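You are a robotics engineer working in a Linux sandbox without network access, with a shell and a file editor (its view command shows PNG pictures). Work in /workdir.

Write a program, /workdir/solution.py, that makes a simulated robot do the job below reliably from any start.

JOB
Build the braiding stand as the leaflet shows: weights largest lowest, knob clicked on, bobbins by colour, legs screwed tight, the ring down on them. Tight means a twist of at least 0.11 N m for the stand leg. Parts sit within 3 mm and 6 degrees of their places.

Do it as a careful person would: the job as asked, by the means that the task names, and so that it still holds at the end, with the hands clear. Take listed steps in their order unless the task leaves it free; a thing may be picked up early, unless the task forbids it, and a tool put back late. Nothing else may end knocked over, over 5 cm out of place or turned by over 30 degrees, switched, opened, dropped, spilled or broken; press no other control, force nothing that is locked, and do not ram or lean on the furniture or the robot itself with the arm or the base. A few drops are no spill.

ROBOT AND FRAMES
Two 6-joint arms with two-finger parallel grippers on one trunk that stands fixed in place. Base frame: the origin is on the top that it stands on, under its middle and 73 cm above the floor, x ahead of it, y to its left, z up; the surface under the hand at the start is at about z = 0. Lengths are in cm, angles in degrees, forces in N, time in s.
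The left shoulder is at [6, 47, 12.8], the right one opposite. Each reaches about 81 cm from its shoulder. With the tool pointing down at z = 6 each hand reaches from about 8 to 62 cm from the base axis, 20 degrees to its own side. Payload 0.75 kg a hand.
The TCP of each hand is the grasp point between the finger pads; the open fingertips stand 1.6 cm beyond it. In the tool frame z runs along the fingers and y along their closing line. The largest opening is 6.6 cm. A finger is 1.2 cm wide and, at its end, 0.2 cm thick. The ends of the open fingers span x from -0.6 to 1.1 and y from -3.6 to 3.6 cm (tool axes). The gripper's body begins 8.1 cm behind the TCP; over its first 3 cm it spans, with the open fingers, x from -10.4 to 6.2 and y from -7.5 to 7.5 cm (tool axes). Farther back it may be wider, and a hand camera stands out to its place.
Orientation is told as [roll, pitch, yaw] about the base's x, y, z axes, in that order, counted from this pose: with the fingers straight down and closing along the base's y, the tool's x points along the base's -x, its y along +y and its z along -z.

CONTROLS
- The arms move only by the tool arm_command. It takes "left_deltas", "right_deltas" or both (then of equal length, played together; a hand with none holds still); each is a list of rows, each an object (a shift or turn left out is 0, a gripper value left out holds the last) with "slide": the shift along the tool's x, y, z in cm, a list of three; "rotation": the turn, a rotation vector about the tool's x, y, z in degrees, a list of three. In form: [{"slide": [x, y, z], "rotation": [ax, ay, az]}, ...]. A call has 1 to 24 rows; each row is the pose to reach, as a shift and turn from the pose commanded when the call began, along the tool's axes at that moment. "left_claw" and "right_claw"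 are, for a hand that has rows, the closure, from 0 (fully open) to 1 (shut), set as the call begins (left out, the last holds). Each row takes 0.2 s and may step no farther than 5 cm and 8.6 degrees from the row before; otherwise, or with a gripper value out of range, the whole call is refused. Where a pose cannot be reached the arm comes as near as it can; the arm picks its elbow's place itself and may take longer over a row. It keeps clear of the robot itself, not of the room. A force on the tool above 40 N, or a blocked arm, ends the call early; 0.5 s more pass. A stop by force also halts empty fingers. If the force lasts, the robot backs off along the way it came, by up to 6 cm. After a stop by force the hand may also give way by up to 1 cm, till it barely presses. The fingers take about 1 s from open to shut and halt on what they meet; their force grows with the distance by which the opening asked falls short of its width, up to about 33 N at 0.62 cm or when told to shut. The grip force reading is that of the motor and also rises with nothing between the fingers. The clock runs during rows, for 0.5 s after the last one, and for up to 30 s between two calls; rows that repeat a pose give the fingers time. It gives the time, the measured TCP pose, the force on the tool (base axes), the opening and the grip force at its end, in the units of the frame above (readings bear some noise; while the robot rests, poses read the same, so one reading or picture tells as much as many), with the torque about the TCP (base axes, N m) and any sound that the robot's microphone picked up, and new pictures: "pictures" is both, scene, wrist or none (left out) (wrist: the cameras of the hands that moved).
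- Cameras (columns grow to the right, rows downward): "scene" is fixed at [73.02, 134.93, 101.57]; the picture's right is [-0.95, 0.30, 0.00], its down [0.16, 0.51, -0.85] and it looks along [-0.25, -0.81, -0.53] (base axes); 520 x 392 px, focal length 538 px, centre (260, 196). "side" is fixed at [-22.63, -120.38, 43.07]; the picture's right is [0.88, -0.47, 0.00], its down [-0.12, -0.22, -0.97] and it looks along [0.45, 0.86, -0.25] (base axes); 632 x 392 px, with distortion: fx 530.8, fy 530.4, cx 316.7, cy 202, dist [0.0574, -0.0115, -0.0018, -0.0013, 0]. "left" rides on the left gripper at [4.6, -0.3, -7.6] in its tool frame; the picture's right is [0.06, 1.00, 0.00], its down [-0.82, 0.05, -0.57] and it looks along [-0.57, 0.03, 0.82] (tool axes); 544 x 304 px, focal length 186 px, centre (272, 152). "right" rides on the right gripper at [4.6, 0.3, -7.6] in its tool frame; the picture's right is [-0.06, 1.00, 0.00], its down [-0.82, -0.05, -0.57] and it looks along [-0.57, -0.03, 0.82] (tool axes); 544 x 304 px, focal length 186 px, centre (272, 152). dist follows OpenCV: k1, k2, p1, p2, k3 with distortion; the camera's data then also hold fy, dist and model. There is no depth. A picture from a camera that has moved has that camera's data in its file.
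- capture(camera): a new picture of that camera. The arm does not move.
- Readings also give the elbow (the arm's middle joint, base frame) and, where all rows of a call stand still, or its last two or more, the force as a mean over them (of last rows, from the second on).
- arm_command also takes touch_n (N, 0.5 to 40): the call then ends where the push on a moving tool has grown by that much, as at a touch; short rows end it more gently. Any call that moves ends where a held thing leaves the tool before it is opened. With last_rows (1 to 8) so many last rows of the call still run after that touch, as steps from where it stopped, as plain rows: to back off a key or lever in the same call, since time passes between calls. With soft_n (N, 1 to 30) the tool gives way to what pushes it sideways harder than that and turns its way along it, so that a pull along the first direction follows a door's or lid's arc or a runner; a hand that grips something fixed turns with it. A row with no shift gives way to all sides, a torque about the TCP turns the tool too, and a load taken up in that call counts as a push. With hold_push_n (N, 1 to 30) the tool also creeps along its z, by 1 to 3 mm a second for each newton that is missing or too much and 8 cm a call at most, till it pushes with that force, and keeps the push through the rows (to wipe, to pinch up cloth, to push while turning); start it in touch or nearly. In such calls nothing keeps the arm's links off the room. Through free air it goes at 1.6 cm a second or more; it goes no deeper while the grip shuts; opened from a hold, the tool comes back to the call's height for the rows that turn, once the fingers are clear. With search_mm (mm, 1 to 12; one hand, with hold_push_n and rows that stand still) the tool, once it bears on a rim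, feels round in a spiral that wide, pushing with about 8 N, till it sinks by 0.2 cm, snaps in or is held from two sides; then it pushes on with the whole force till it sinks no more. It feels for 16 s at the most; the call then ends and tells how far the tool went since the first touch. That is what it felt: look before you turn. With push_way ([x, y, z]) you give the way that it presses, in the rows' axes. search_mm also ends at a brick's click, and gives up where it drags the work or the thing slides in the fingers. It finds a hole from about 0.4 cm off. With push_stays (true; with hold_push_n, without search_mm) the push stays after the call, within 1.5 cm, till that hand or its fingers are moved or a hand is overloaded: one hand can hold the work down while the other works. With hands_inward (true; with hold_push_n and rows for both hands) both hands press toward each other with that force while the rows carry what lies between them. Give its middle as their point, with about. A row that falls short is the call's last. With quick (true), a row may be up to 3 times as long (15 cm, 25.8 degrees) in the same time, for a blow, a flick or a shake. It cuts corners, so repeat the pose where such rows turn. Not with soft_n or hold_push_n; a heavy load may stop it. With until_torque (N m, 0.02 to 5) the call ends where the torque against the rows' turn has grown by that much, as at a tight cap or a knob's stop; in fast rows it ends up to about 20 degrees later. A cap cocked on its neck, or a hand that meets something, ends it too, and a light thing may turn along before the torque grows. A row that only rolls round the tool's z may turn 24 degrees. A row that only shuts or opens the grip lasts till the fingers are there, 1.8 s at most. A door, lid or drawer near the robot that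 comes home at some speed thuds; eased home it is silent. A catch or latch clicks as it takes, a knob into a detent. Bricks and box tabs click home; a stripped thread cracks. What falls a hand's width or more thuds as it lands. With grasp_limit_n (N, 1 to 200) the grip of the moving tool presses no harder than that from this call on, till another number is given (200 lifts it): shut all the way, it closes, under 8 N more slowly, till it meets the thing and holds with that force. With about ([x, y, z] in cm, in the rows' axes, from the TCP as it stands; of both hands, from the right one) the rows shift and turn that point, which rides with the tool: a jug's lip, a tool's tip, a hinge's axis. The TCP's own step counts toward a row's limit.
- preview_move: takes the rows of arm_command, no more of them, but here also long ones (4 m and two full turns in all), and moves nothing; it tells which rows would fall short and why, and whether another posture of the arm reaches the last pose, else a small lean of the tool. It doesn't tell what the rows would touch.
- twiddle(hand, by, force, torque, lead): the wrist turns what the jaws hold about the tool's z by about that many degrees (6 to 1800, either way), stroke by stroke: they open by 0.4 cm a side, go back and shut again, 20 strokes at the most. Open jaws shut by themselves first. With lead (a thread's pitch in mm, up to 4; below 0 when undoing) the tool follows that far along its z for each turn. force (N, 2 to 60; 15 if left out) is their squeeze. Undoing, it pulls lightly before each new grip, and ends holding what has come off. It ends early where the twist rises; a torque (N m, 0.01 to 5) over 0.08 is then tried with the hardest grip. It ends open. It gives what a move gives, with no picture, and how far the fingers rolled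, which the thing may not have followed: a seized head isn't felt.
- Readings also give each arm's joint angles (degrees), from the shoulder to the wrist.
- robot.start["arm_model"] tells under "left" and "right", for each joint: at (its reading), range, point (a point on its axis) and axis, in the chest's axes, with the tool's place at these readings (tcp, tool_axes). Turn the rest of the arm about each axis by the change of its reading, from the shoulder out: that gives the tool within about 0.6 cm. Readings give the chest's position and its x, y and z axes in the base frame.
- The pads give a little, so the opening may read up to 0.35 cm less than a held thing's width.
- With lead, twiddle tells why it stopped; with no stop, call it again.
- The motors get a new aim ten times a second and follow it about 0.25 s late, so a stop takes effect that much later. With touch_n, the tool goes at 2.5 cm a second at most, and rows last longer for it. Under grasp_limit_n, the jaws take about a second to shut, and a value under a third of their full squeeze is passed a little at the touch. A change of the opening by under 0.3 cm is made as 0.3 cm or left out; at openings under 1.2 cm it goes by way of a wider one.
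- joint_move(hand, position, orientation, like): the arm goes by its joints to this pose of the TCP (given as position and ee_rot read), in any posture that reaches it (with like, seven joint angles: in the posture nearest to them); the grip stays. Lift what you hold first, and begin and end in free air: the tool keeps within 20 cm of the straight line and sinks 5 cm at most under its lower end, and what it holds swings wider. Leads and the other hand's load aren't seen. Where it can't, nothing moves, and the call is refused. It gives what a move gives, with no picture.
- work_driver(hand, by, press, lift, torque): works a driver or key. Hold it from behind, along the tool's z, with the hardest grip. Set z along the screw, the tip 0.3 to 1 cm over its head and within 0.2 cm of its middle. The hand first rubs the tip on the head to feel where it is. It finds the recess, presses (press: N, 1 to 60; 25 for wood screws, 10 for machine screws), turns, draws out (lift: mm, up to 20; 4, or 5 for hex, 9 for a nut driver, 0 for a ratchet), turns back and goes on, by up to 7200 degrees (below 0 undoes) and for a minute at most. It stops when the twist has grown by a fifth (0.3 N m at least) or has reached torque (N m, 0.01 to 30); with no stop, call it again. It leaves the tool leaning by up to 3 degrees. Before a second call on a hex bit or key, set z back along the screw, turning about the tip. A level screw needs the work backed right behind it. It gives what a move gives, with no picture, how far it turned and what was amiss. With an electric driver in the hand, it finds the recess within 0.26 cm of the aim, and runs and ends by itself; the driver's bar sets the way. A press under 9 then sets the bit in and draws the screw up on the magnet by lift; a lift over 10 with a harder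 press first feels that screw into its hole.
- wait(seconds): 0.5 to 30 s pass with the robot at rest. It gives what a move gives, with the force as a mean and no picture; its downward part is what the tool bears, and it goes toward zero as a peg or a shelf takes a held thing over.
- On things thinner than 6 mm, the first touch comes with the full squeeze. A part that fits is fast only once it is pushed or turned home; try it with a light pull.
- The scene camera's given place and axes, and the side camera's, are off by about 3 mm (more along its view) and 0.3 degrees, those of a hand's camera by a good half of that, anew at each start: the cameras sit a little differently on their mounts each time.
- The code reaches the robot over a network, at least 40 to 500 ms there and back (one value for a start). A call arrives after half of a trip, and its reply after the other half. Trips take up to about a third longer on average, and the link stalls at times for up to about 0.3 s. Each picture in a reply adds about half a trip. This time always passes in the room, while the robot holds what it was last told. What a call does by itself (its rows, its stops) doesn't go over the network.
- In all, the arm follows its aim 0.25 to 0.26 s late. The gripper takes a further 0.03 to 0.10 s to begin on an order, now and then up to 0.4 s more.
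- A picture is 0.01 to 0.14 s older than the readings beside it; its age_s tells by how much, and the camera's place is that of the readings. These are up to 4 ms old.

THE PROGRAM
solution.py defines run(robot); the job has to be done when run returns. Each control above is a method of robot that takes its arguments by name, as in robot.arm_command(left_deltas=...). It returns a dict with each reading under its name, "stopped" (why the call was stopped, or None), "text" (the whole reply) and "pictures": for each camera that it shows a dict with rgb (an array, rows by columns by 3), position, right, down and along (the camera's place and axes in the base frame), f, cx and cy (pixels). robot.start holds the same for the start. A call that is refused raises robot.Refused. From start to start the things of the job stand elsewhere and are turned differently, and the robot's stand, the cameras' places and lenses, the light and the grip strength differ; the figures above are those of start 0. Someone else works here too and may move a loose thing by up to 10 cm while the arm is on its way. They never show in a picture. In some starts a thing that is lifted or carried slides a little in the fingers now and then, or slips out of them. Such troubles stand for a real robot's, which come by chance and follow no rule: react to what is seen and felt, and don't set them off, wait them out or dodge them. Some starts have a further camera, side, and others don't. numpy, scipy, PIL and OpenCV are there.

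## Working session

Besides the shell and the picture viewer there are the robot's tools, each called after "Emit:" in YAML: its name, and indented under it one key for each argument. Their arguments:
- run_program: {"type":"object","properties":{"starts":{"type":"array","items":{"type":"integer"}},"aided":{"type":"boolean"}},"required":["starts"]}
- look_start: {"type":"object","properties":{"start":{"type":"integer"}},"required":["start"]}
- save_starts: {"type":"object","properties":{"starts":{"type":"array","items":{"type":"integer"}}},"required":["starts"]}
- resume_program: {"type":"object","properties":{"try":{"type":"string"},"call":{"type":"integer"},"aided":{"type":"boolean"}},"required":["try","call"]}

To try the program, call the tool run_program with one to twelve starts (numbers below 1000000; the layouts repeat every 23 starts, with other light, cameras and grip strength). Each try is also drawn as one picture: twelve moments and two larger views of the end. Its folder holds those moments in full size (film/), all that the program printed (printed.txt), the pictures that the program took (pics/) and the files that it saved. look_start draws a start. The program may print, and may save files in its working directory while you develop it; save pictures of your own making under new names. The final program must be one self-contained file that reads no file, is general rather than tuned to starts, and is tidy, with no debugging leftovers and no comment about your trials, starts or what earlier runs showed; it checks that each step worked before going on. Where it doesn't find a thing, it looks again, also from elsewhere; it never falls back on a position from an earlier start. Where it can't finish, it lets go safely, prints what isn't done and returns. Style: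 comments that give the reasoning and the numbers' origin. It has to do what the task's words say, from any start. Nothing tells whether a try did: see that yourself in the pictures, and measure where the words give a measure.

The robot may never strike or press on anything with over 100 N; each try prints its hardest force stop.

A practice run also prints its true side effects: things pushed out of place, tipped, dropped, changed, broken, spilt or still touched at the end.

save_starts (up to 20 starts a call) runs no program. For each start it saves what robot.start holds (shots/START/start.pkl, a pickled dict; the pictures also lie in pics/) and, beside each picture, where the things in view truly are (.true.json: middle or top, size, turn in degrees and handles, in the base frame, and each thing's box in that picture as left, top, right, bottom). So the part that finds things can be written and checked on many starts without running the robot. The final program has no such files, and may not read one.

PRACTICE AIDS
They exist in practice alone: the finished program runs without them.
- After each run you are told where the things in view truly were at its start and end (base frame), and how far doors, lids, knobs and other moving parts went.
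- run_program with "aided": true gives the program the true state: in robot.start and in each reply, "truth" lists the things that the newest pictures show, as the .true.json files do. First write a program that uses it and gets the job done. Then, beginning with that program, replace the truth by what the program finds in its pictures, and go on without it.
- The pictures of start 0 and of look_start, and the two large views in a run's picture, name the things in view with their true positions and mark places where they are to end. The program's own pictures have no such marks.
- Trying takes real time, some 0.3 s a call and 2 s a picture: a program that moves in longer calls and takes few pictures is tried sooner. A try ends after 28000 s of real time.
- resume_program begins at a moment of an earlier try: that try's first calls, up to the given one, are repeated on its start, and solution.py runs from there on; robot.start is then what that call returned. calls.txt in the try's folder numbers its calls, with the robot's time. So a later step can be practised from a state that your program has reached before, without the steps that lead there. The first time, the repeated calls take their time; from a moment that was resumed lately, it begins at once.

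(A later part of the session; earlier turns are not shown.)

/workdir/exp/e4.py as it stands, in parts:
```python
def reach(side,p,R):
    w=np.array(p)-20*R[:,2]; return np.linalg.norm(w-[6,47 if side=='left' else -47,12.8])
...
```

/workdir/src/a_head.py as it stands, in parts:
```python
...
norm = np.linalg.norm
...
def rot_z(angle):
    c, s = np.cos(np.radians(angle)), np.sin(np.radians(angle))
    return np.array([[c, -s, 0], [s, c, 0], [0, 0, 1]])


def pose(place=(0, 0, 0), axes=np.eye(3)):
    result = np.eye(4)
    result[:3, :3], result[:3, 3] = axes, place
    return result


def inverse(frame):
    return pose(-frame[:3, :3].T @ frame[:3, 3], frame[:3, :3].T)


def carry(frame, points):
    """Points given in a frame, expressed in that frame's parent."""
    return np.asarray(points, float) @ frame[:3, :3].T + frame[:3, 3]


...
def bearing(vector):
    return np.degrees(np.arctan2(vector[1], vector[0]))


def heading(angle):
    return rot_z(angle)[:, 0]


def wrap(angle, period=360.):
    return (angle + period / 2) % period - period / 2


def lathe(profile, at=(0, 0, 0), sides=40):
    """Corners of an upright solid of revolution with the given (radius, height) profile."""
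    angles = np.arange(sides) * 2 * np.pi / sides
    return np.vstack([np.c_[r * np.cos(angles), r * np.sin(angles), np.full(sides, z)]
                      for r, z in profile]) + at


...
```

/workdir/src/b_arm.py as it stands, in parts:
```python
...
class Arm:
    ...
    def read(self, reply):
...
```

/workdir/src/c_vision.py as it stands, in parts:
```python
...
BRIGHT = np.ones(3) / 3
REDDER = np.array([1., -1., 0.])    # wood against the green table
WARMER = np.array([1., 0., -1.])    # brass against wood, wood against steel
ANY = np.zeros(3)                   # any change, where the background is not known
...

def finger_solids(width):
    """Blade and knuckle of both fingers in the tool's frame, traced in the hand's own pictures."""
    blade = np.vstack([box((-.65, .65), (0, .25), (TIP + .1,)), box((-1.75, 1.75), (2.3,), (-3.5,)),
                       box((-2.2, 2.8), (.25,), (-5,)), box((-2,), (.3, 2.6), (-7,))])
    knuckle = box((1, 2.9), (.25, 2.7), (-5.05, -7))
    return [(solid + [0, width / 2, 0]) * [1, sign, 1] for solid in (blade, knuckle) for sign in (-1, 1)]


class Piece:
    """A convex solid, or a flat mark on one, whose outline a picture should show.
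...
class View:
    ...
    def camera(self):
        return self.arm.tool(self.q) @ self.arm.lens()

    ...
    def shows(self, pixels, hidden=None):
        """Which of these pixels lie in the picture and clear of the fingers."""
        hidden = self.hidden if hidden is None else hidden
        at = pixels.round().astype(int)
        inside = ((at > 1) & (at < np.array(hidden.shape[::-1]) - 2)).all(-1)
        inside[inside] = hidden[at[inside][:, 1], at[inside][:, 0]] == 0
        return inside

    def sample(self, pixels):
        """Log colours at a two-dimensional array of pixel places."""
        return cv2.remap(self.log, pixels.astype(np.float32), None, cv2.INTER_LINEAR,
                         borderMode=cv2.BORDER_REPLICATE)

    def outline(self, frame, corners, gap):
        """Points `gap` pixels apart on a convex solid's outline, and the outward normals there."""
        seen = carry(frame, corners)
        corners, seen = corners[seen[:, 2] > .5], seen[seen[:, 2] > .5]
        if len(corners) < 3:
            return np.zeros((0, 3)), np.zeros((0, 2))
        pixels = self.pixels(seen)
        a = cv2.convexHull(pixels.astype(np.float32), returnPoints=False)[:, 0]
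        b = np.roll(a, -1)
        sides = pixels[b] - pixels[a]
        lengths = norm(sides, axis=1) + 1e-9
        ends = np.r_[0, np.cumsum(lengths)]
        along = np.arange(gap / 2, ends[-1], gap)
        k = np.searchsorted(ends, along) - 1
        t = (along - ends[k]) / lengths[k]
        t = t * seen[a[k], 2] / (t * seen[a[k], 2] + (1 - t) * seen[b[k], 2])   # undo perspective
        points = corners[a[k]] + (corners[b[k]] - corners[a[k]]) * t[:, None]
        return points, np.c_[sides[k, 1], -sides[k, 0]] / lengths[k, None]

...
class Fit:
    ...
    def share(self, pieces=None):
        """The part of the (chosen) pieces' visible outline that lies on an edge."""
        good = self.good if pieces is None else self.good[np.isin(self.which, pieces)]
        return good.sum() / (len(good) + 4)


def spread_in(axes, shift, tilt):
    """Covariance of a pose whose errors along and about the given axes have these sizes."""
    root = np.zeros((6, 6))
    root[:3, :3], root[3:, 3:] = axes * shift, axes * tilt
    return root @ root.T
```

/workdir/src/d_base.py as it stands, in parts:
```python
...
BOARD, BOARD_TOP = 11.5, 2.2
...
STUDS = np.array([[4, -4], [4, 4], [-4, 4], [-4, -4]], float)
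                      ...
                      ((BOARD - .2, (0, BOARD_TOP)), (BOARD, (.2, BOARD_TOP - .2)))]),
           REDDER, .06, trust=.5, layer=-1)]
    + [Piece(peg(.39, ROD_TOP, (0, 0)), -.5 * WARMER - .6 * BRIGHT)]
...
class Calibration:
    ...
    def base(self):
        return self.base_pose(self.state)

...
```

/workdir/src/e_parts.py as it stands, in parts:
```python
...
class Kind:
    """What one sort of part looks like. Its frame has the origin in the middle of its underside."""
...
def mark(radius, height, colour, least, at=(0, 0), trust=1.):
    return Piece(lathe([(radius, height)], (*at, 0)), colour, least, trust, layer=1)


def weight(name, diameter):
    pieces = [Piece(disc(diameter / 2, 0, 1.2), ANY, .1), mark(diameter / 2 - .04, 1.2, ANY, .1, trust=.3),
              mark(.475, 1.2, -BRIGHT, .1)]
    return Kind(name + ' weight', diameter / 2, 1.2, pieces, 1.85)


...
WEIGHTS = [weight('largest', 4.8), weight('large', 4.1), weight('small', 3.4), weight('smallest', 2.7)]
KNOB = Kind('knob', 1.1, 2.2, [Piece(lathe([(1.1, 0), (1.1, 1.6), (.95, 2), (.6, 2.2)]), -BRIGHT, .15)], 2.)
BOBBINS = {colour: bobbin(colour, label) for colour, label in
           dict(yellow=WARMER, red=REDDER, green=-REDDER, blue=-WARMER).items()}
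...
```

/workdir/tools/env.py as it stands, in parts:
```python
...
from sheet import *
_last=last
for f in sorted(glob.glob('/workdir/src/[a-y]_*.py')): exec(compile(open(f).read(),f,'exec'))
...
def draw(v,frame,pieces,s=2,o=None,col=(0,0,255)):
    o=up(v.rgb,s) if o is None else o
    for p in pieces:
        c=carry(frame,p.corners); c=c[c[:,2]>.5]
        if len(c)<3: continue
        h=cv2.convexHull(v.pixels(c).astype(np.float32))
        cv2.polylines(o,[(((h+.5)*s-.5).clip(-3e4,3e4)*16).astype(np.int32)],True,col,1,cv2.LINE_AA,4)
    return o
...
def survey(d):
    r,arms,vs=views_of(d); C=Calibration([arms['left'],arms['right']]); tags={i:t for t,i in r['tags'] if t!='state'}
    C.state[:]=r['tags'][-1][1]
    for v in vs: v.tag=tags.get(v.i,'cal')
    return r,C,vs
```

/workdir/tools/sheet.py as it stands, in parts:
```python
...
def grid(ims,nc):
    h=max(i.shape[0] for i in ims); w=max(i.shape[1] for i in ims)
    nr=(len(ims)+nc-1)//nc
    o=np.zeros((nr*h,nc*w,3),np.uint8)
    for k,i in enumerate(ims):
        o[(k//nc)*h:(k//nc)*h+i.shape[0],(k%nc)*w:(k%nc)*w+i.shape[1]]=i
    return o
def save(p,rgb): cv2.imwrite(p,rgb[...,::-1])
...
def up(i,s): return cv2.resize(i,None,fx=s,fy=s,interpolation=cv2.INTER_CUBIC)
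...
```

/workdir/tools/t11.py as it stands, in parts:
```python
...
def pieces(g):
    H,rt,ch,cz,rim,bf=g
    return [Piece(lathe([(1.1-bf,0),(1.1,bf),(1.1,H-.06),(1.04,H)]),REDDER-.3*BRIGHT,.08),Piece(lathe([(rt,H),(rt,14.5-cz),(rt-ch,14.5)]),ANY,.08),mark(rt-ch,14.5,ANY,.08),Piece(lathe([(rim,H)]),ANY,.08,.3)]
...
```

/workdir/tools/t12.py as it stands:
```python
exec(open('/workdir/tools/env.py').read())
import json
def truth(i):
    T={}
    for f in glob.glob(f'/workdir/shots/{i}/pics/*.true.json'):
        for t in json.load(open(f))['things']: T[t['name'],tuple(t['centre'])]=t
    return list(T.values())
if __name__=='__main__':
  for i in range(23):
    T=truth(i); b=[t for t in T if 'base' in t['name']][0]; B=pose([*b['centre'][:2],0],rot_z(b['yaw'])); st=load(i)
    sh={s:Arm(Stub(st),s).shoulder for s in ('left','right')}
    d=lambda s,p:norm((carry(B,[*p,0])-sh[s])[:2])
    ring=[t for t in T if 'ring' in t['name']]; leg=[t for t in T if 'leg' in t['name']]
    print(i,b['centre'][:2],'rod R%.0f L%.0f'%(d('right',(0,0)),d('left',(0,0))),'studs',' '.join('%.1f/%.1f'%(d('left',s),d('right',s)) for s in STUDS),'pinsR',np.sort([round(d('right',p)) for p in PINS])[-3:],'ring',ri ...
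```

View /workdir/view/a.png

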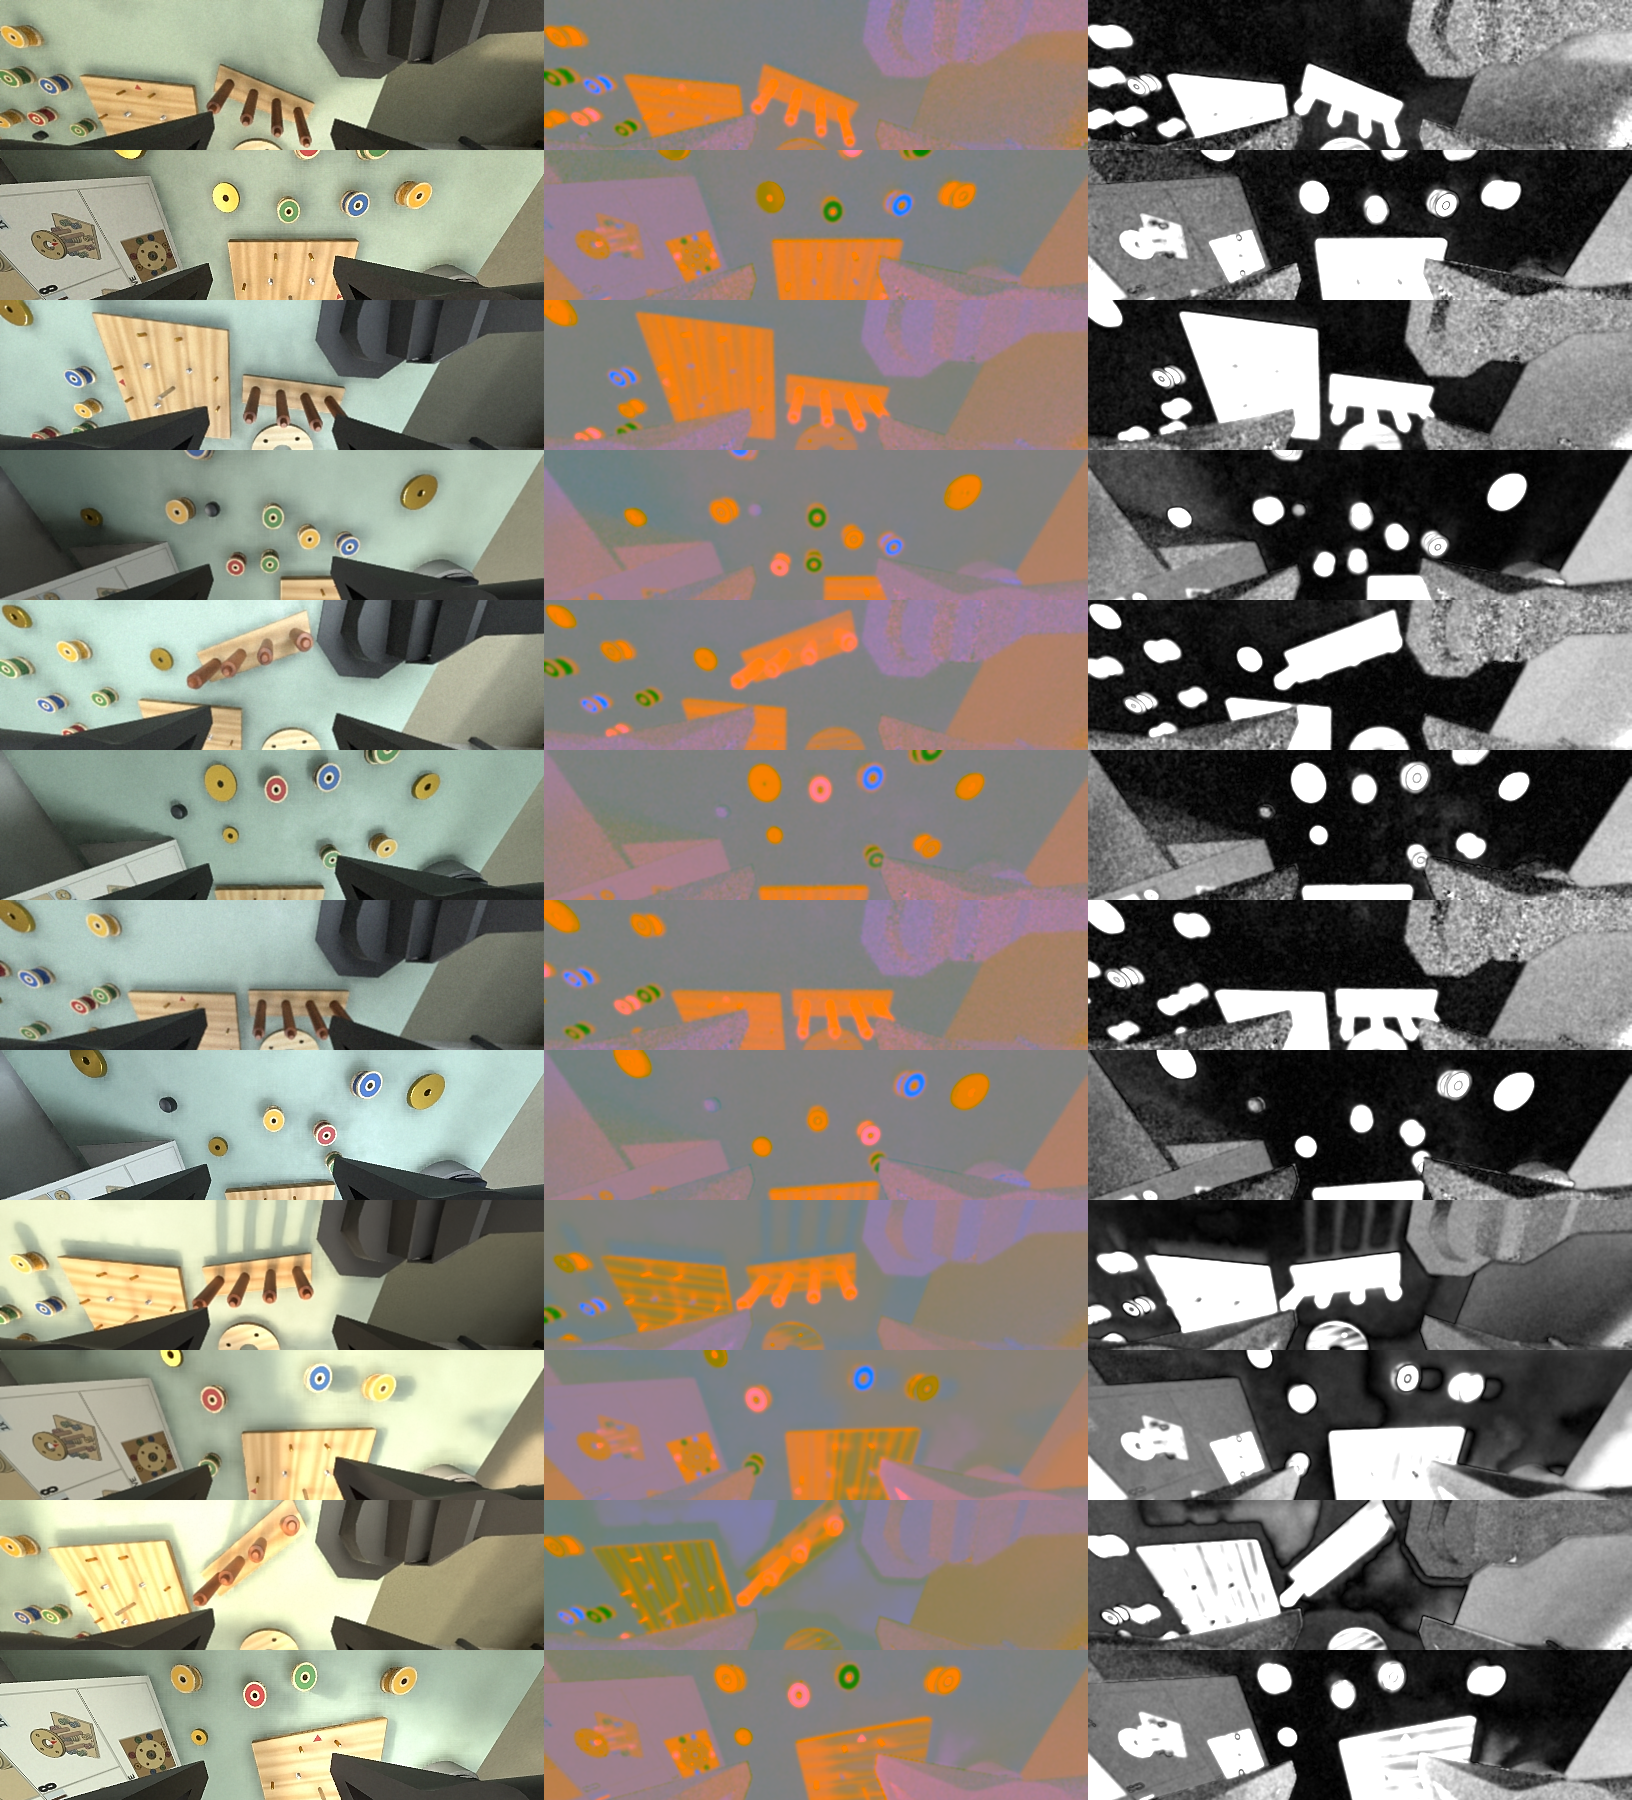

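```bash
cd /workdir && python3 - <<'E'
s=open('src/c_vision.py').read()
s=s.replace('''    def outline(self, frame, corners, gap):''','''    def colours(self, points):
        """Log colours at a two-dimensional array of places in the room, and which are in sight."""
        seen = carry(inverse(self.camera), points)
        pixels = self.pixels(seen).clip(-9, 9999)
        return self.sample(pixels), self.shows(pixels) & (seen[..., 2] > .5)

    def tints(self, points):
        """Like `colours`, but counted from the table's: the greener half of the ground in sight."""
        ground, seen = self.colours(grid(0, (5, 55), (-55, 45), 1.))
        ground = ground[seen] if seen.any() else np.zeros((1, 3))
        table = np.median(ground[ground @ REDDER <= np.median(ground @ REDDER)], axis=0)
        colours, seen = self.colours(points)
        return colours - table, seen

    def outline(self, frame, corners, gap):''')
s=s.replace('''def finger_solids(width):''','''def grid(height, xs=(-4, 74), ys=(-70, 56), step=.5):
    """A level grid of places; by default all of the table that the arms can reach."""
    x, y = np.meshgrid(np.arange(*xs, step), np.arange(*ys, step), indexing='ij')
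    return np.dstack([x, y, np.full(x.shape, height)])


def finger_solids(width):''')
open('src/c_vision.py','w').write(s)
E
cat > src/f_find.py <<'E'
# ---------------------------------------------------------------- finding things from afar

def ramp(values, low, high):
    return np.clip((values - low) / (high - low), 0, 1)


def blurred(values, sigma):
    return cv2.GaussianBlur(values.astype(np.float32), (0, 0), sigma)


def peaks(score, least, apart):
    """Indices of the local maxima above a bound, the highest first."""
    top = cv2.dilate(score.astype(np.float32), np.ones((2 * apart + 1,) * 2, np.uint8))
    found = np.argwhere((score.astype(np.float32) >= top) & (score > least))
    return sorted(map(tuple, found), key=lambda at: -score[at])


def match_wood(views, height, shape, yaws, avoid=None):
    """Place and yaw at which a flat wooden shape best explains the views, and the share explained.

    shape(x, y) is 1 on the wood and negative where bare table has to show around it.
    """
    places = grid(height)
    votes, count = np.zeros(places.shape[:2]), np.zeros(places.shape[:2])
    for view in views:
        tints, seen = view.tints(places)
        votes += seen * (2 * ramp(tints @ WOODEN, .03, .13) - 1)
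        count += seen
    wood = (votes / np.maximum(count, 1)).astype(np.float32)
    if avoid is not None:
        wood[norm(places[..., :2] - avoid[:2], axis=2) < BOARD] = -1
    patch, best = grid(0, (-20, 20.1), (-20, 20.1)), (-np.inf,)
    for yaw in yaws:
        x, y, _ = np.moveaxis(patch @ rot_z(yaw), 2, 0)
        template = shape(x, y).astype(np.float32)
        score = cv2.filter2D(wood, -1, template, borderType=cv2.BORDER_CONSTANT) / abs(template).sum()
        at = np.unravel_index(score.argmax(), score.shape)
        best = max(best, (score[at], *places[at][:2], yaw))
    return np.array(best[1:]), best[0]


def board_shape(x, y):
    out = np.maximum(abs(x), abs(y)) - BOARD
    return (out < 0) - 1. * ((out > 0) & (out < 2.5))


def ring_shape(x, y):
    r = np.hypot(x, y)
    return ((r > RING_BORE) & (r < RING.radius)) - 2. * (r < RING_BORE) - 1. * ((r > RING.radius) & (r < 10))


def find_ring(views, base):
    """The ring's pose on the table, or None."""
    place, score = match_wood(views, RING.height, ring_shape, [0], base[:3, 3])
    if score < .35:
        return None
    found = []
    for view in views:
        back = inverse(view.camera)
        spread = spread_in(back[:3, :3], (.7, .7, .2), (.2, .2, 8))
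        for yaw in range(0, 90, 15):
            fit = view.fit(RING.pieces, back @ pose((*place[:2], 0), rot_z(yaw)), spread, (6, 4, 3, 2))
            found.append((fit.count * fit.share(RING_HOLES), view.camera @ fit.frame))
    worth, frame = max(found, key=lambda item: item[0])
    return frame if worth > 20 else None


def find_legs(views):
    """Places of upright legs: columns that look red-brown from foot to top in every view."""
    votes = count = 0
    for view in views:
        for height in (4, 7, 10, 13):
            tints, seen = view.tints(grid(height))
            votes, count = votes + seen * ramp(tints @ REDDER, .25, .45), count + seen
    score = blurred(votes / (count + .5), 1.2)
    return [(grid(0)[at], score[at]) for at in peaks(score, .5, 6)]


def suspects(view):
    """(kind, place) pairs worth a fit: every small part shows a dark hole or is dark itself."""
    step, level = .2, 2.4
    places = grid(level, step=step)
    tints, seen = view.tints(places)
    bright = tints @ BRIGHT
    seen = blurred(seen, .5 / step) > .97
    hole = (blurred(bright, .8 / step) - blurred(bright, .3 / step)) * seen
    blob = (blurred(bright, 2 / step) - blurred(bright, .8 / step)) * seen
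    around = lathe([(1.05 / step, 0)], sides=12)[:, :2].round().astype(int)
    eye = view.camera[:3, 3]
    for score, least in ((hole, .07), (blob, .12)):
        for at in peaks(score, least, 6):
            tint = np.median(tints[tuple(np.minimum(around + at, np.array(seen.shape) - 1).T)], axis=0)
            red, warm = tint @ REDDER, tint @ WARMER
            if score is blob:
                kinds = [KNOB] if abs(tints[at] @ WARMER) < .3 else []
            elif warm < -.25:
                kinds = [BOBBINS['blue']]
            elif red < -.05:
                kinds = [BOBBINS['green']]
            elif red > .75 * warm and red > .3:
                kinds = [BOBBINS['red']]
            elif warm > .2 or (tint @ BRIGHT > .15 and red > .03):     # brass may glare white
                kinds = WEIGHTS + [SPACER, BOBBINS['yellow']]
            else:
                kinds = []
            for kind in kinds:
                place = eye + (places[at] - eye) * (kind.height - eye[2]) / (level - eye[2])
                yield kind, place * [1, 1, 0]


def fit_standing(view, kind, place, doubt=.4, reaches=(3, 2, 2)):
    back = inverse(view.camera)
    spread = spread_in(back[:3, :3], (doubt, doubt, .15), (.2, .2, .01))
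    return view.fit(kind.pieces, back @ pose(place), spread, reaches)


def find_parts(views, base):
    """The small parts that stand on the table, as (worth, kind, place), the surest first."""
    guesses = []
    for view in views:
        for kind, place in suspects(view):
            if abs(carry(inverse(base), place)).max() > BOARD and not any(
                    kind is other and norm(place - near) < .7 for other, near in guesses):
                fit = fit_standing(view, kind, place)
                if fit.share() > .5:
                    guesses.append((kind, (view.camera @ fit.frame)[:3, 3] * [1, 1, 0]))
    rated = []
    for kind, place in guesses:
        fits = [(view, fit_standing(view, kind, place)) for view in views
                if view.colours(lathe([(kind.radius, kind.height)], place, 8)[None])[1].all()]
        if fits:
            # A near view shows more of the outline, and so has the greater say.
            say = np.array([len(fit.good) ** 2 + 1 for _, fit in fits], float)
            say /= say.sum()
            rated.append((say @ [fit.share() for _, fit in fits], kind,
                          say @ [(view.camera @ fit.frame)[:3, 3] for view, fit in fits]))
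    found = []
    for worth, kind, place in sorted(rated, key=lambda item: -item[0]):
        if worth > .5 and all(norm(place - near) > kind.radius + other.radius - .3 for _, other, near in found):
            found.append((worth, kind, place))
    return found


E
sed -i 's|^ANY = np.zeros(3) .*|WOODEN = (REDDER + WARMER) / 2      # wood against the green table, also where the sun bleaches it\n&|; s|# wood against the green table$|# legs and red marks against wood|' src/c_vision.py
sed -i 's|           REDDER, .06, trust=.5, layer=-1)\]|           WOODEN, .06, trust=.5, layer=-1)]|' src/d_base.py
python3 - <<'E'
s=open('/workdir/src/e_parts.py').read().rstrip()+'''
SPACER = weight('foreign', 2.2)     # brass, of another kit: known only so as not to be taken for a weight
RING_BORE, RING_HOLES = 2.5, [2, 3, 4, 5]
RING = Kind('ring', 8.05, 1.6, [Piece(lathe([(8, 0), (8.05, .05), (8.05, 1.55), (8, 1.6)], sides=96), ANY, .06, layer=-1),
                                mark(RING_BORE, 1.6, ANY, .06)]
            + [mark(.65, 1.6, -BRIGHT, .1, at, 2.) for at in STUDS], 1.85)


'''
open('/workdir/src/e_parts.py','w').write(s)
E
cat > tools/t16.py <<'E'
exec(open('/workdir/tools/t12.py').read().split("if __name__")[0])
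def mosaic(l): return grid_(l)
for s in (3,5,10,14,16,18,19,21):
    r,C,vs=survey('runs/020_start%d'%s); T=truth(s); print('== start',s)
    b=[t for t in T if 'base' in t['name']][0]
    st=C.state.copy(); C.state[:30]=0
    for v in vs:
        if v.tag in('first','rfirst'):
            p,sc=match_wood([v],BOARD_TOP,board_shape,range(0,90,3)); print(v.tag,p,'%.2f'%sc,end='; ')
    C.state[:]=st; print('true',b['centre'][:2],b['yaw']%90,'cal',st[30:])
    L=[v for v in vs if v.tag=='left']; t0=time.time()
    f=find_ring(L,C.base); t=[t for t in T if 'ring' in t['name']][0]; print('ring',f is not None and (f[:3,3]-t['centre']+[0,0,.8],'%.1f'%wrap(bearing(f[:,0])-t['yaw'],90)),'%.1fs'%(time.time()-t0),end=' ')
    t=[t for t in T if 'leg' in t['name']][0]; P=[np.array(t['centre'])+5.4*k*heading(t['yaw']) for k in range(4)]
    print('legs',['%.1f/%.2f'%(min(norm((p-q)[:2]) for q in P),w) for p,w in find_legs(L)])
    for tag in ('right','right2'):
        t0=time.time(); F=find_parts([v for v in vs if v.tag==tag],C.base); S=[t for t in T if t['size'][0]<5 and 'leg' not in t['name']]; o=[]; used=set()
        for w,k,p in F:
            j=min(range(len(S)),key=lambda j:norm(p[:2]-S[j]['centre'][:2])); d=norm(p[:2]-S[j]['centre'][:2])
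            ok=d<1.5 and abs(S[j]['size'][0]-2*k.radius)<.1 and abs(S[j]['size'][2]-k.height)<.1
            if ok: used.add(j)
            o.append('%s%.0f'%(k.name[0],w*100) if ok else '[%s %.0f,%.0f %.2f %s]'%(k.name,p[0],p[1],w,S[j]['name'] if d<3 else ''))
        print(' ',tag,'%.1fs'%(time.time()-t0),' '.join(o),'MISS',[(S[j]['name'],S[j]['centre'][:2]) for j in range(len(S)) if j not in used])
E
sed -i 's/^_last=last/_last=last; tile=grid/' tools/env.py; python3 tools/t16.py
```

```text
== start 3
first [30.5 -1.  84. ] 0.88; rfirst [31.5  1.   0. ] 0.88; true [30.7, -0.1] 88.0 cal [ 30.08  -0.14 -93.13]
ring (array([-0.39, -0.18, -0.11]), '-0.5') 0.3s legs ['0.6/0.80', '0.3/0.78', '0.4/0.72', '0.1/0.70']
  right 18.0s s95 l95 l94 s94 k85 y77 y70 g67 r65 [large weight 71,-12 0.65 ] [smallest weight 61,22 0.63 ] b63 [foreign weight 58,17 0.63 ] g62 [large weight 75,38 0.62 ] [largest weight 18,19 0.62 ] r62 [large weight 72,32 0.62 ] [large weight 70,27 0.62 ] [small weight 55,13 0.62 ] [foreign weight 76,11 0.60 ] [foreign weight 68,25 0.59 ] [smallest weight 70,10 0.59 ] [foreign weight 19,16 0.59 ] [small weight 14,54 0.59 ] [foreign weight 16,17 0.59 ] [large weight 24,37 0.59 ] [small weight 21,37 0.59 ] [large weight 16,41 0.58 ] [largest weight 11,40 0.58 ] [foreign weight 57,15 0.58 ] [large weight 15,59 0.57 ] [largest weight -5,40 0.57 ] [foreign weight 20,25 0.57 ] [large weight 70,7 0.56 ] [smallest weight 21,41 0.56 ] [small weight 65,-14 0.56 ] [smallest weight 67,-2 0.56 ] [foreign weight 67,9 0.56 ] [small weight 21,33 0.55 ] [foreign weight 54,10 0.55 ] [smallest weight 18,49 0.55 ] [foreign weight 69,-4 0.55 ] [small weight 20,44 0.55 ] [smallest weight 15,44 0.54 ] [smallest weight 41,28 0.53 ] [smallest weight 19,28 0.53 ] [foreign weight 52,-12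 0.53 ] [small weight 19,54 0.53 ] [large weight 21,59 0.53 ] [small weight 12,48 0.52 ] [smallest weight 54,16 0.52 ] [smallest weight 22,30 0.52 ] [foreign weight 41,17 0.51 ] [foreign weight 59,-11 0.51 ] [smallest weight 68,-17 0.51 ] [large weight 60,19 0.51 ] [foreign weight 67,11 0.51 ] [foreign weight 11,55 0.51 ] [foreign weight 53,-9 0.51 ] [small weight 18,36 0.50 ] MISS [('braiding bobbin', [36.7, -44.1])]
  right2 5.6s s95 l93 l93 s90 k84 [foreign weight 23,-54 0.84 ] [foreign weight 23,-60 0.83 ] [foreign weight 23,-66 0.81 ] y75 [smallest weight 63,2 0.74 ] [small weight 59,19 0.72 ] [small weight 12,-17 0.72 braiding bobbin] [foreign weight 74,-12 0.64 ] [foreign weight 63,19 0.62 ] r61 b61 g61 g60 [largest weight 76,1 0.60 ] [foreign weight 45,-62 0.59 ] [small weight 71,-11 0.58 ] [smallest weight 53,12 0.58 ] [smallest weight 60,-12 0.57 ] b57 r55 [foreign weight 63,-9 0.55 ] [small weight 56,17 0.55 ] [foreign weight 53,-12 0.54 ] [large weight 66,-8 0.54 ] [smallest weight 56,13 0.54 ] [small weight 52,-9 0.53 ] MISS [('braiding bobbin', [12.3, -17.8])]
== start 5
first [22.5  9.   0. ] 0.59; rfirst [18.5  5.5  0. ] 0.70; true [20.4, 8.6] 87.0 cal [20.84  8.32 -2.16]
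ring (array([0.19, 0.14, 0.31]), '0.2') 0.2s legs ['0.4/0.82', '0.6/0.78', '0.5/0.77', '0.7/0.76', '89.7/0.54', '90.2/0.50']
  right 11.6s s93 l90 y87 l87 b85 s84 [foreign weight 25,-44 0.82 ] y78 r75 g72 [foreign weight 25,-50 0.72 ] b71 g69 r68 [smallest weight 69,11 0.64 ] [foreign weight 19,21 0.62 ] [small weight 72,8 0.62 ] [foreign weight 57,24 0.61 ] [foreign weight 23,21 0.60 ] [large weight 68,25 0.60 ] [foreign weight 20,25 0.59 ] [small weight 55,21 0.58 ] [smallest weight 21,36 0.58 ] [foreign weight 33,28 0.56 ] [foreign weight 21,31 0.56 ] [smallest weight 54,24 0.56 ] [small weight 13,57 0.55 ] [smallest weight 41,29 0.55 ] [foreign weight 58,26 0.55 ] [foreign weight 21,42 0.55 ] [foreign weight 20,28 0.54 ] [smallest weight 40,37 0.54 ] [smallest weight 36,34 0.54 ] [foreign weight 20,33 0.52 ] [foreign weight 73,12 0.52 ] [foreign weight 32,36 0.52 ] [large weight 70,-4 0.52 ] [small weight 12,54 0.51 ] [largest weight 54,0 0.50 ] [foreign weight 21,21 0.50 ] [small weight 13,49 0.50 ] MISS [('weight knob', [41.9, -16.8])]
  right2 3.1s l95 l93 s93 y84 y82 [foreign weight 25,-50 0.82 ] [foreign weight 25,-44 0.80 ] [foreign weight 25,-57 0.79 ] r78 b73 g73 g71 b70 s70 [largest weight 76,1 0.67 ] [smallest weight 68,8 0.64 ] [foreign weight 19,21 0.61 ] [smallest weight 39,-9 0.59 braiding bobbin] [small weight 62,2 0.54 ] MISS [('braiding bobbin', [39.4, -7.4]), ('weight knob', [41.9, -16.8])]
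== start 10
first [36.   9.5  0. ] 0.83; rfirst [38.  11.5  0. ] 0.85; true [35.7, 10.2] 88.0 cal [ 35.62  10.27 -92.47]
ring (array([-0.06,  0.13, -0.02]), '0.0') 0.2s legs ['0.4/0.82', '0.3/0.82', '0.8/0.72', '0.2/0.67']
  right 9.1s s95 l95 l91 s87 b85 [foreign weight 24,-50 0.78 ] b75 y74 [foreign weight 23,-44 0.71 ] [large weight 68,26 0.71 ] [smallest weight 68,11 0.69 ] g67 y65 [smallest weight 6,35 0.64 ] [foreign weight 18,14 0.63 ] r62 [largest weight 16,17 0.61 ] [foreign weight 41,40 0.61 ] [smallest weight 72,11 0.61 ] r61 g60 [small weight 38,36 0.59 ] [foreign weight 57,25 0.58 ] [foreign weight 57,27 0.58 ] [foreign weight 32,38 0.57 ] [foreign weight 34,30 0.57 ] [largest weight 74,-3 0.56 ] [foreign weight 42,32 0.54 ] [smallest weight 54,25 0.53 ] [foreign weight 53,-2 0.52 ] [smallest weight 1,58 0.52 ] [largest weight 69,-4 0.52 ] [smallest weight 5,46 0.51 ] [yellow bobbin 66,7 0.50 ] [small weight 9,45 0.50 ] MISS [('weight knob', [49.4, -16.6])]
  right2 3.7s l95 l95 s94 s84 [foreign weight 24,-50 0.82 ] [foreign weight 24,-56 0.81 ] y79 [foreign weight 24,-44 0.76 ] r75 b74 y70 g67 [foreign weight 20,-33 0.65 braiding bobbin] [largest weight 75,2 0.64 ] g55 [smallest weight 30,-61 0.55 ] [largest weight 62,3 0.55 ] [foreign weight 25,-69 0.54 ] [foreign weight 46,-50 0.53 ] [smallest weight 12,16 0.53 ] MISS [('braiding bobbin', [18.5, -32.8]), ('braiding bobbin', [46.1, -38.7]), ('weight knob', [49.4, -16.6])]
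== start 14
first [35.  9.  0.] 0.83; rfirst [32.5 10.5  0. ] 0.85; true [32.7, 10.0] 2.0 cal [ 32.49   9.96 -88.26]
ring (array([-0.49, -0.24,  0.06]), '1.5') 0.2s legs ['0.3/0.82', '4.1/0.76', '2.9/0.75', '1.4/0.75']
  right 14.3s l94 l92 s88 s88 y85 [foreign weight 24,-43 0.77 ] y76 r72 [foreign weight 24,-50 0.72 ] g71 [largest weight 69,28 0.71 ] [small weight 68,8 0.71 ] [largest weight 67,-4 0.69 ] b68 b68 g65 [foreign weight 21,23 0.64 ] [foreign weight 55,24 0.64 ] r62 [largest weight 22,27 0.61 ] [foreign weight 57,27 0.60 ] [foreign weight 69,11 0.59 ] [largest weight 74,-3 0.59 ] [foreign weight 55,26 0.58 ] [smallest weight 40,40 0.58 ] [small weight 73,47 0.58 ] [foreign weight 42,28 0.57 ] [foreign weight 53,-2 0.55 ] [large weight 74,54 0.54 ] [largest weight 23,45 0.54 ] [foreign weight 54,22 0.53 ] [smallest weight 43,32 0.53 ] [foreign weight 29,22 0.53 ] [foreign weight 34,30 0.53 ] [smallest weight 32,40 0.53 ] [foreign weight 37,27 0.53 ] [smallest weight 35,22 0.52 ] [large weight 69,42 0.52 ] [largest weight 15,58 0.52 ] [yellow bobbin 38,32 0.51 ] [foreign weight 17,52 0.51 ] [small weight 23,36 0.51 ] [foreign weight 22,30 0.51 ] [foreign weight 25,23 0.51 ] [foreign weight 35,32 0.51 ] MISS [('weight knob', [50.5, -17.8])]
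  right2 3.4s l96 s95 s93 l90 [foreign weight 24,-44 0.86 ] k83 [foreign weight 24,-50 0.82 ] [foreign weight 24,-56 0.82 ] y78 g73 [small weight 10,1 0.72 braiding bobbin] [largest weight 76,1 0.71 ] g70 b69 r69 [smallest weight 68,9 0.67 ] b67 [smallest weight 61,2 0.63 ] [smallest weight 35,-62 0.57 ] r56 [yellow bobbin 71,-1 0.56 ] [smallest weight 65,3 0.56 ] [small weight 54,22 0.56 ] [small weight 62,15 0.54 ] [foreign weight 46,-50 0.53 ] [small weight 21,23 0.52 ] [largest weight 28,-72 0.52 ] [knob 33,-52 0.51 ] [smallest weight 63,0 0.51 ] [large weight 29,-66 0.51 ] MISS [('braiding bobbin', [9.8, -1.0])]
== start 16
first [30.5 -0.5  0. ] 0.92; rfirst [29.5 -2.   0. ] 0.83; true [29.0, -1.4] 85.0 cal [29.08 -1.61 84.78]
ring (array([-0.09, -0.34,  0.06]), '-0.0') 0.2s legs ['0.6/0.83', '0.6/0.81', '0.7/0.80', '0.8/0.80']
  right 10.6s l92 l90 s90 s87 b78 y75 k73 y72 [foreign weight 55,14 0.60 ] [large weight 69,-2 0.59 ] [large weight 42,28 0.57 ] [foreign weight 33,-23 0.57 braiding bobbin] [smallest weight 32,-18 0.57 braiding bobbin] [foreign weight 74,31 0.57 ] [small weight 58,14 0.56 ] [foreign weight 70,13 0.54 ] [foreign weight 19,26 0.53 ] [small weight 58,18 0.52 ] [small weight 24,39 0.52 ] [foreign weight 46,31 0.51 ] [large weight 72,-12 0.51 ] [foreign weight 21,19 0.51 ] [foreign weight 20,38 0.51 ] MISS [('braiding bobbin', [31.9, -24.5]), ('braiding bobbin', [27.0, -42.4]), ('braiding bobbin', [3.8, -17.0]), ('braiding bobbin', [19.4, -32.8]), ('braiding bobbin', [32.3, -18.2])]
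  right2 4.4s l93 l88 s82 [foreign weight 24,-53 0.81 ] b80 [foreign weight 24,-60 0.77 ] [foreign weight 24,-66 0.77 ] y76 s72 y71 r70 g70 [small weight 64,3 0.60 ] [large weight 74,-11 0.55 ] [largest weight 59,16 0.55 ] [foreign weight 46,-62 0.55 ] [small weight 74,-1 0.53 ] [foreign weight 22,24 0.53 ] MISS [('braiding bobbin', [27.0, -42.4]), ('braiding bobbin', [35.4, -46.7]), ('braiding bobbin', [19.4, -32.8]), ('weight knob', [36.3, -40.5])]
== start 18
first [27.5 -2.   0. ] 0.86; rfirst [28.  -1.5  0. ] 0.84; true [27.8, -1.8] 89.0 cal [27.45 -1.78 87.94]
ring (array([-0.12, -0.08,  0.04]), '0.6') 0.2s legs ['0.3/0.84', '0.3/0.83', '0.2/0.82', '0.2/0.82']
  right 9.2s l93 l92 s90 s88 y88 y76 b71 r71 g70 g70 b68 [large weight 68,-4 0.65 ] [largest weight 74,36 0.64 ] [large weight 56,14 0.64 ] [foreign weight 58,18 0.63 ] [smallest weight 20,-41 0.59 braiding bobbin] [large weight 19,18 0.58 ] [smallest weight 76,42 0.58 ] [foreign weight 39,30 0.57 ] [foreign weight 17,-40 0.56 braiding bobbin] [largest weight 74,-13 0.55 ] [foreign weight 18,21 0.55 ] [large weight 70,7 0.53 ] [large weight 65,-14 0.53 ] [foreign weight 17,14 0.53 ] [foreign weight 72,30 0.52 ] [foreign weight 21,15 0.52 ] [foreign weight 8,45 0.52 ] [smallest weight 37,26 0.51 ] [small weight 10,40 0.51 ] [foreign weight 54,10 0.50 ] MISS [('braiding bobbin', [19.0, -41.2]), ('weight knob', [60.5, -27.0])]
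  right2 6.0s l95 l91 s90 s87 y84 y83 [foreign weight 23,-66 0.82 ] [foreign weight 23,-54 0.81 ] [foreign weight 23,-60 0.80 ] g79 b75 k70 [smallest weight 63,2 0.67 ] b64 [small weight 59,19 0.62 ] g62 [large weight 42,23 0.62 ] [largest weight 74,-11 0.62 ] [large weight 76,1 0.60 ] [small weight 18,17 0.57 ] [foreign weight 45,-62 0.57 ] [large weight 70,-12 0.57 ] [smallest weight 41,-19 0.56 braiding bobbin] [smallest weight 54,11 0.55 ] [smallest weight 54,14 0.55 ] [smallest weight 74,-1 0.54 ] [small weight 61,-11 0.51 ] [foreign weight 53,-12 0.51 ] MISS [('braiding bobbin', [42.2, -18.9]), ('braiding bobbin', [19.0, -41.2])]
== start 19
first [35. -4.  0.] 0.83; rfirst [39. -2.  6.] 0.83; true [36.9, -0.7] 6.0 cal [ 36.71  -0.02 -83.62]
ring (array([-0.52,  0.78, -0.08]), '0.6') 0.2s legs ['0.8/0.85', '0.3/0.84', '0.6/0.80', '0.6/0.77']
  right 10.8s l92 s91 s86 l85 [largest weight 74,-12 0.71 ] b71 y64 y64 [foreign weight 40,-24 0.62 braiding bobbin] [largest weight 40,32 0.62 ] g61 [smallest weight 24,35 0.59 ] [large weight 56,14 0.59 ] [small weight 71,-1 0.58 ] [largest weight 18,18 0.58 ] [foreign weight 57,17 0.55 ] [foreign weight 73,33 0.55 ] [foreign weight 42,38 0.54 ] [foreign weight 37,27 0.54 ] [small weight 21,32 0.53 ] [small weight 23,37 0.51 ] [smallest weight 10,36 0.51 ] MISS [('braiding bobbin', [38.8, -25.6]), ('braiding bobbin', [23.2, -37.8]), ('braiding bobbin', [12.3, -26.1]), ('braiding bobbin', [30.8, -35.4]), ('weight knob', [56.4, -30.9])]
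  right2 4.7s b87 s83 [foreign weight 24,-65 0.83 ] l82 [foreign weight 24,-53 0.82 ] [foreign weight 24,-59 0.79 ] l75 y69 y67 s65 [small weight 63,3 0.64 ] [foreign weight 40,-25 0.61 braiding bobbin] [smallest weight 65,5 0.61 ] [largest weight 74,-10 0.58 ] [foreign weight 53,12 0.57 ] [foreign weight 24,-39 0.55 braiding bobbin] [small weight 76,0 0.53 ] [large weight 62,-9 0.52 ] [foreign weight 30,-34 0.51 braiding bobbin] k50 MISS [('braiding bobbin', [38.8, -25.6]), ('braiding bobbin', [23.2, -37.8]), ('braiding bobbin', [37.1, -35.2]), ('braiding bobbin', [30.8, -35.4]), ('braiding bobbin', [30.9, -20.0])]
== start 21
first [26.5  1.   9. ] 0.81; rfirst [23.5 -1.   9. ] 0.78; true [24.4, -1.3] 7.0 cal [24.61 -1.49  6.59]
ring (array([ 0.37, -0.41,  0.45]), '-0.5') 0.2s legs ['0.2/0.83', '0.3/0.82', '0.6/0.77', '0.4/0.73']
  right 15.0s s95 s91 l91 l86 y75 y75 g75 g72 r69 [large weight 56,12 0.65 ] r64 [foreign weight 73,33 0.64 ] [large weight 75,36 0.64 ] b64 [smallest weight 5,41 0.63 ] [large weight 69,-5 0.63 ] [foreign weight 53,-12 0.63 ] b63 [smallest weight 10,31 0.62 ] [smallest weight 8,43 0.62 ] [smallest weight -2,57 0.62 ] [large weight 7,32 0.62 ] [foreign weight 6,35 0.62 ] [foreign weight 58,17 0.61 ] [large weight 4,47 0.61 ] [foreign weight 18,18 0.61 ] [foreign weight 73,29 0.61 ] [foreign weight 71,27 0.61 ] [small weight -2,54 0.60 ] [small weight 37,31 0.60 ] [small weight 7,37 0.60 ] [largest weight 68,23 0.60 ] [small weight -1,51 0.60 ] [largest weight 62,13 0.59 ] [foreign weight 39,37 0.59 ] [small weight 0,48 0.59 ] [large weight 72,-12 0.58 ] [large weight 10,27 0.58 ] [largest weight 14,23 0.58 ] [foreign weight 55,15 0.57 ] [largest weight 44,29 0.57 ] [foreign weight 19,14 0.56 ] [foreign weight 69,11 0.56 ] [foreign weight 71,9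 0.56 ] [foreign weight 32,31 0.56 ] [smallest weight 60,20 0.55 ] [foreign weight 58,14 0.55 ] [large weight 70,6 0.55 ] [foreign weight 21,16 0.54 ] [foreign weight 5,44 0.54 ] [yellow bobbin 37,27 0.53 ] [largest weight 75,43 0.53 ] [large weight 3,54 0.53 ] [foreign weight 41,21 0.52 ] [foreign weight 37,24 0.52 ] [smallest weight 74,-2 0.52 ] [foreign weight 69,-17 0.52 ] [small weight 73,10 0.51 ] [foreign weight 8,35 0.51 ] [smallest weight 2,50 0.50 ] [yellow bobbin 54,7 0.50 ] [largest weight 45,55 0.50 ] MISS [('weight knob', [48.2, -34.4])]
  right2 6.6s l95 l94 s90 s86 [foreign weight 24,-60 0.84 ] k83 [foreign weight 24,-54 0.83 ] [foreign weight 24,-66 0.82 ] y81 [small weight 15,-19 0.81 braiding bobbin] [small weight 60,18 0.73 ] g73 r72 [large weight 76,-11 0.67 ] [smallest weight 54,13 0.66 ] [large weight 70,-12 0.62 ] [foreign weight 54,11 0.62 ] [large weight 64,5 0.59 ] b59 r58 [smallest weight 64,0 0.58 ] [foreign weight 62,-11 0.58 ] b57 g56 [largest weight 17,18 0.56 ] [largest weight 70,-5 0.55 ] [foreign weight 62,17 0.54 ] [smallest weight 72,-10 0.54 ] [foreign weight 75,-14 0.53 ] [largest weight 58,-7 0.52 ] [large weight 66,-13 0.51 ] [smallest weight 53,-10 0.51 ] [foreign weight 46,-63 0.51 ] MISS [('braiding bobbin', [14.5, -19.1])]
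```

```bash
cd /workdir && cat > tools/t17.py <<'E'
exec(open('/workdir/tools/t12.py').read().split("if __name__")[0])
ims=[]
def crop(v,p,kind=None,s=4,h=20):
    c=v.pixels(carry(inverse(v.camera),p)).round().astype(int)
    o=up(v.rgb,s)
    if kind: 
        f=fit_standing(v,kind,[p[0],p[1],0],.7,(5,3,2,2)); draw(v,f.frame,kind.pieces[:1],s,o)
    o=np.pad(o,((h*s,h*s),(h*s,h*s),(0,0)))[c[1]*s:(c[1]+2*h)*s,c[0]*s:(c[0]+2*h)*s].copy()
    if kind: cv2.putText(o,'%.2f'%f.share(),(2,12),0,.45,(255,0,255))
    return o
for s in (5,10,14,18,19,21):
    r,C,vs=survey('runs/020_start%d'%s); T=truth(s); vs=[v for v in vs if v.tag in('right','right2')]
    def best(p): return sorted([v for v in vs if v.colours(lathe([(1.5,2)],[p[0],p[1],0],8)[None])[1].all()],key=lambda v:norm(v.camera[:3,3]-p))
    k=[t for t in T if 'knob' in t['name']][0]['centre']; B=best(k); ims+=[crop(B[0],k),crop(B[0],k,KNOB),crop(B[-1],k)]
    sus=[p for v in vs for kk,p in suspects(v) if kk is KNOB and p[1]<-42 and 28<p[0]<38 and p[1]>-56]
    p=max(sus,key=lambda p:p[1])+[0,0,1.1] if sus else k; B=best(p); ims+=[crop(B[0],p),crop(B[-1],p)]
    for t in [t for t in T if 'bobbin' in t['name']][:5]: B=best(t['centre']); ims.append(crop(B[0],t['centre']))
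    t=[t for t in T if t['name'].startswith('small ')][0]; ims.append(crop(best(t['centre'])[0],t['centre']))
save('view/a.png',tile(ims,11))
E
sed -i 's/^_last=last; tile=grid/_last=last; tile=grid/' tools/env.py; python3 tools/t17.py; ls runs/01[2-8]*/s*knob* | head
```

```text
runs/014_start8/s013_knob_pre.jpg
runs/014_start8/s014_knob_held.jpg
runs/014_start8/s015_knob_over.jpg
runs/014_start8/s016_knob_seat.jpg
```

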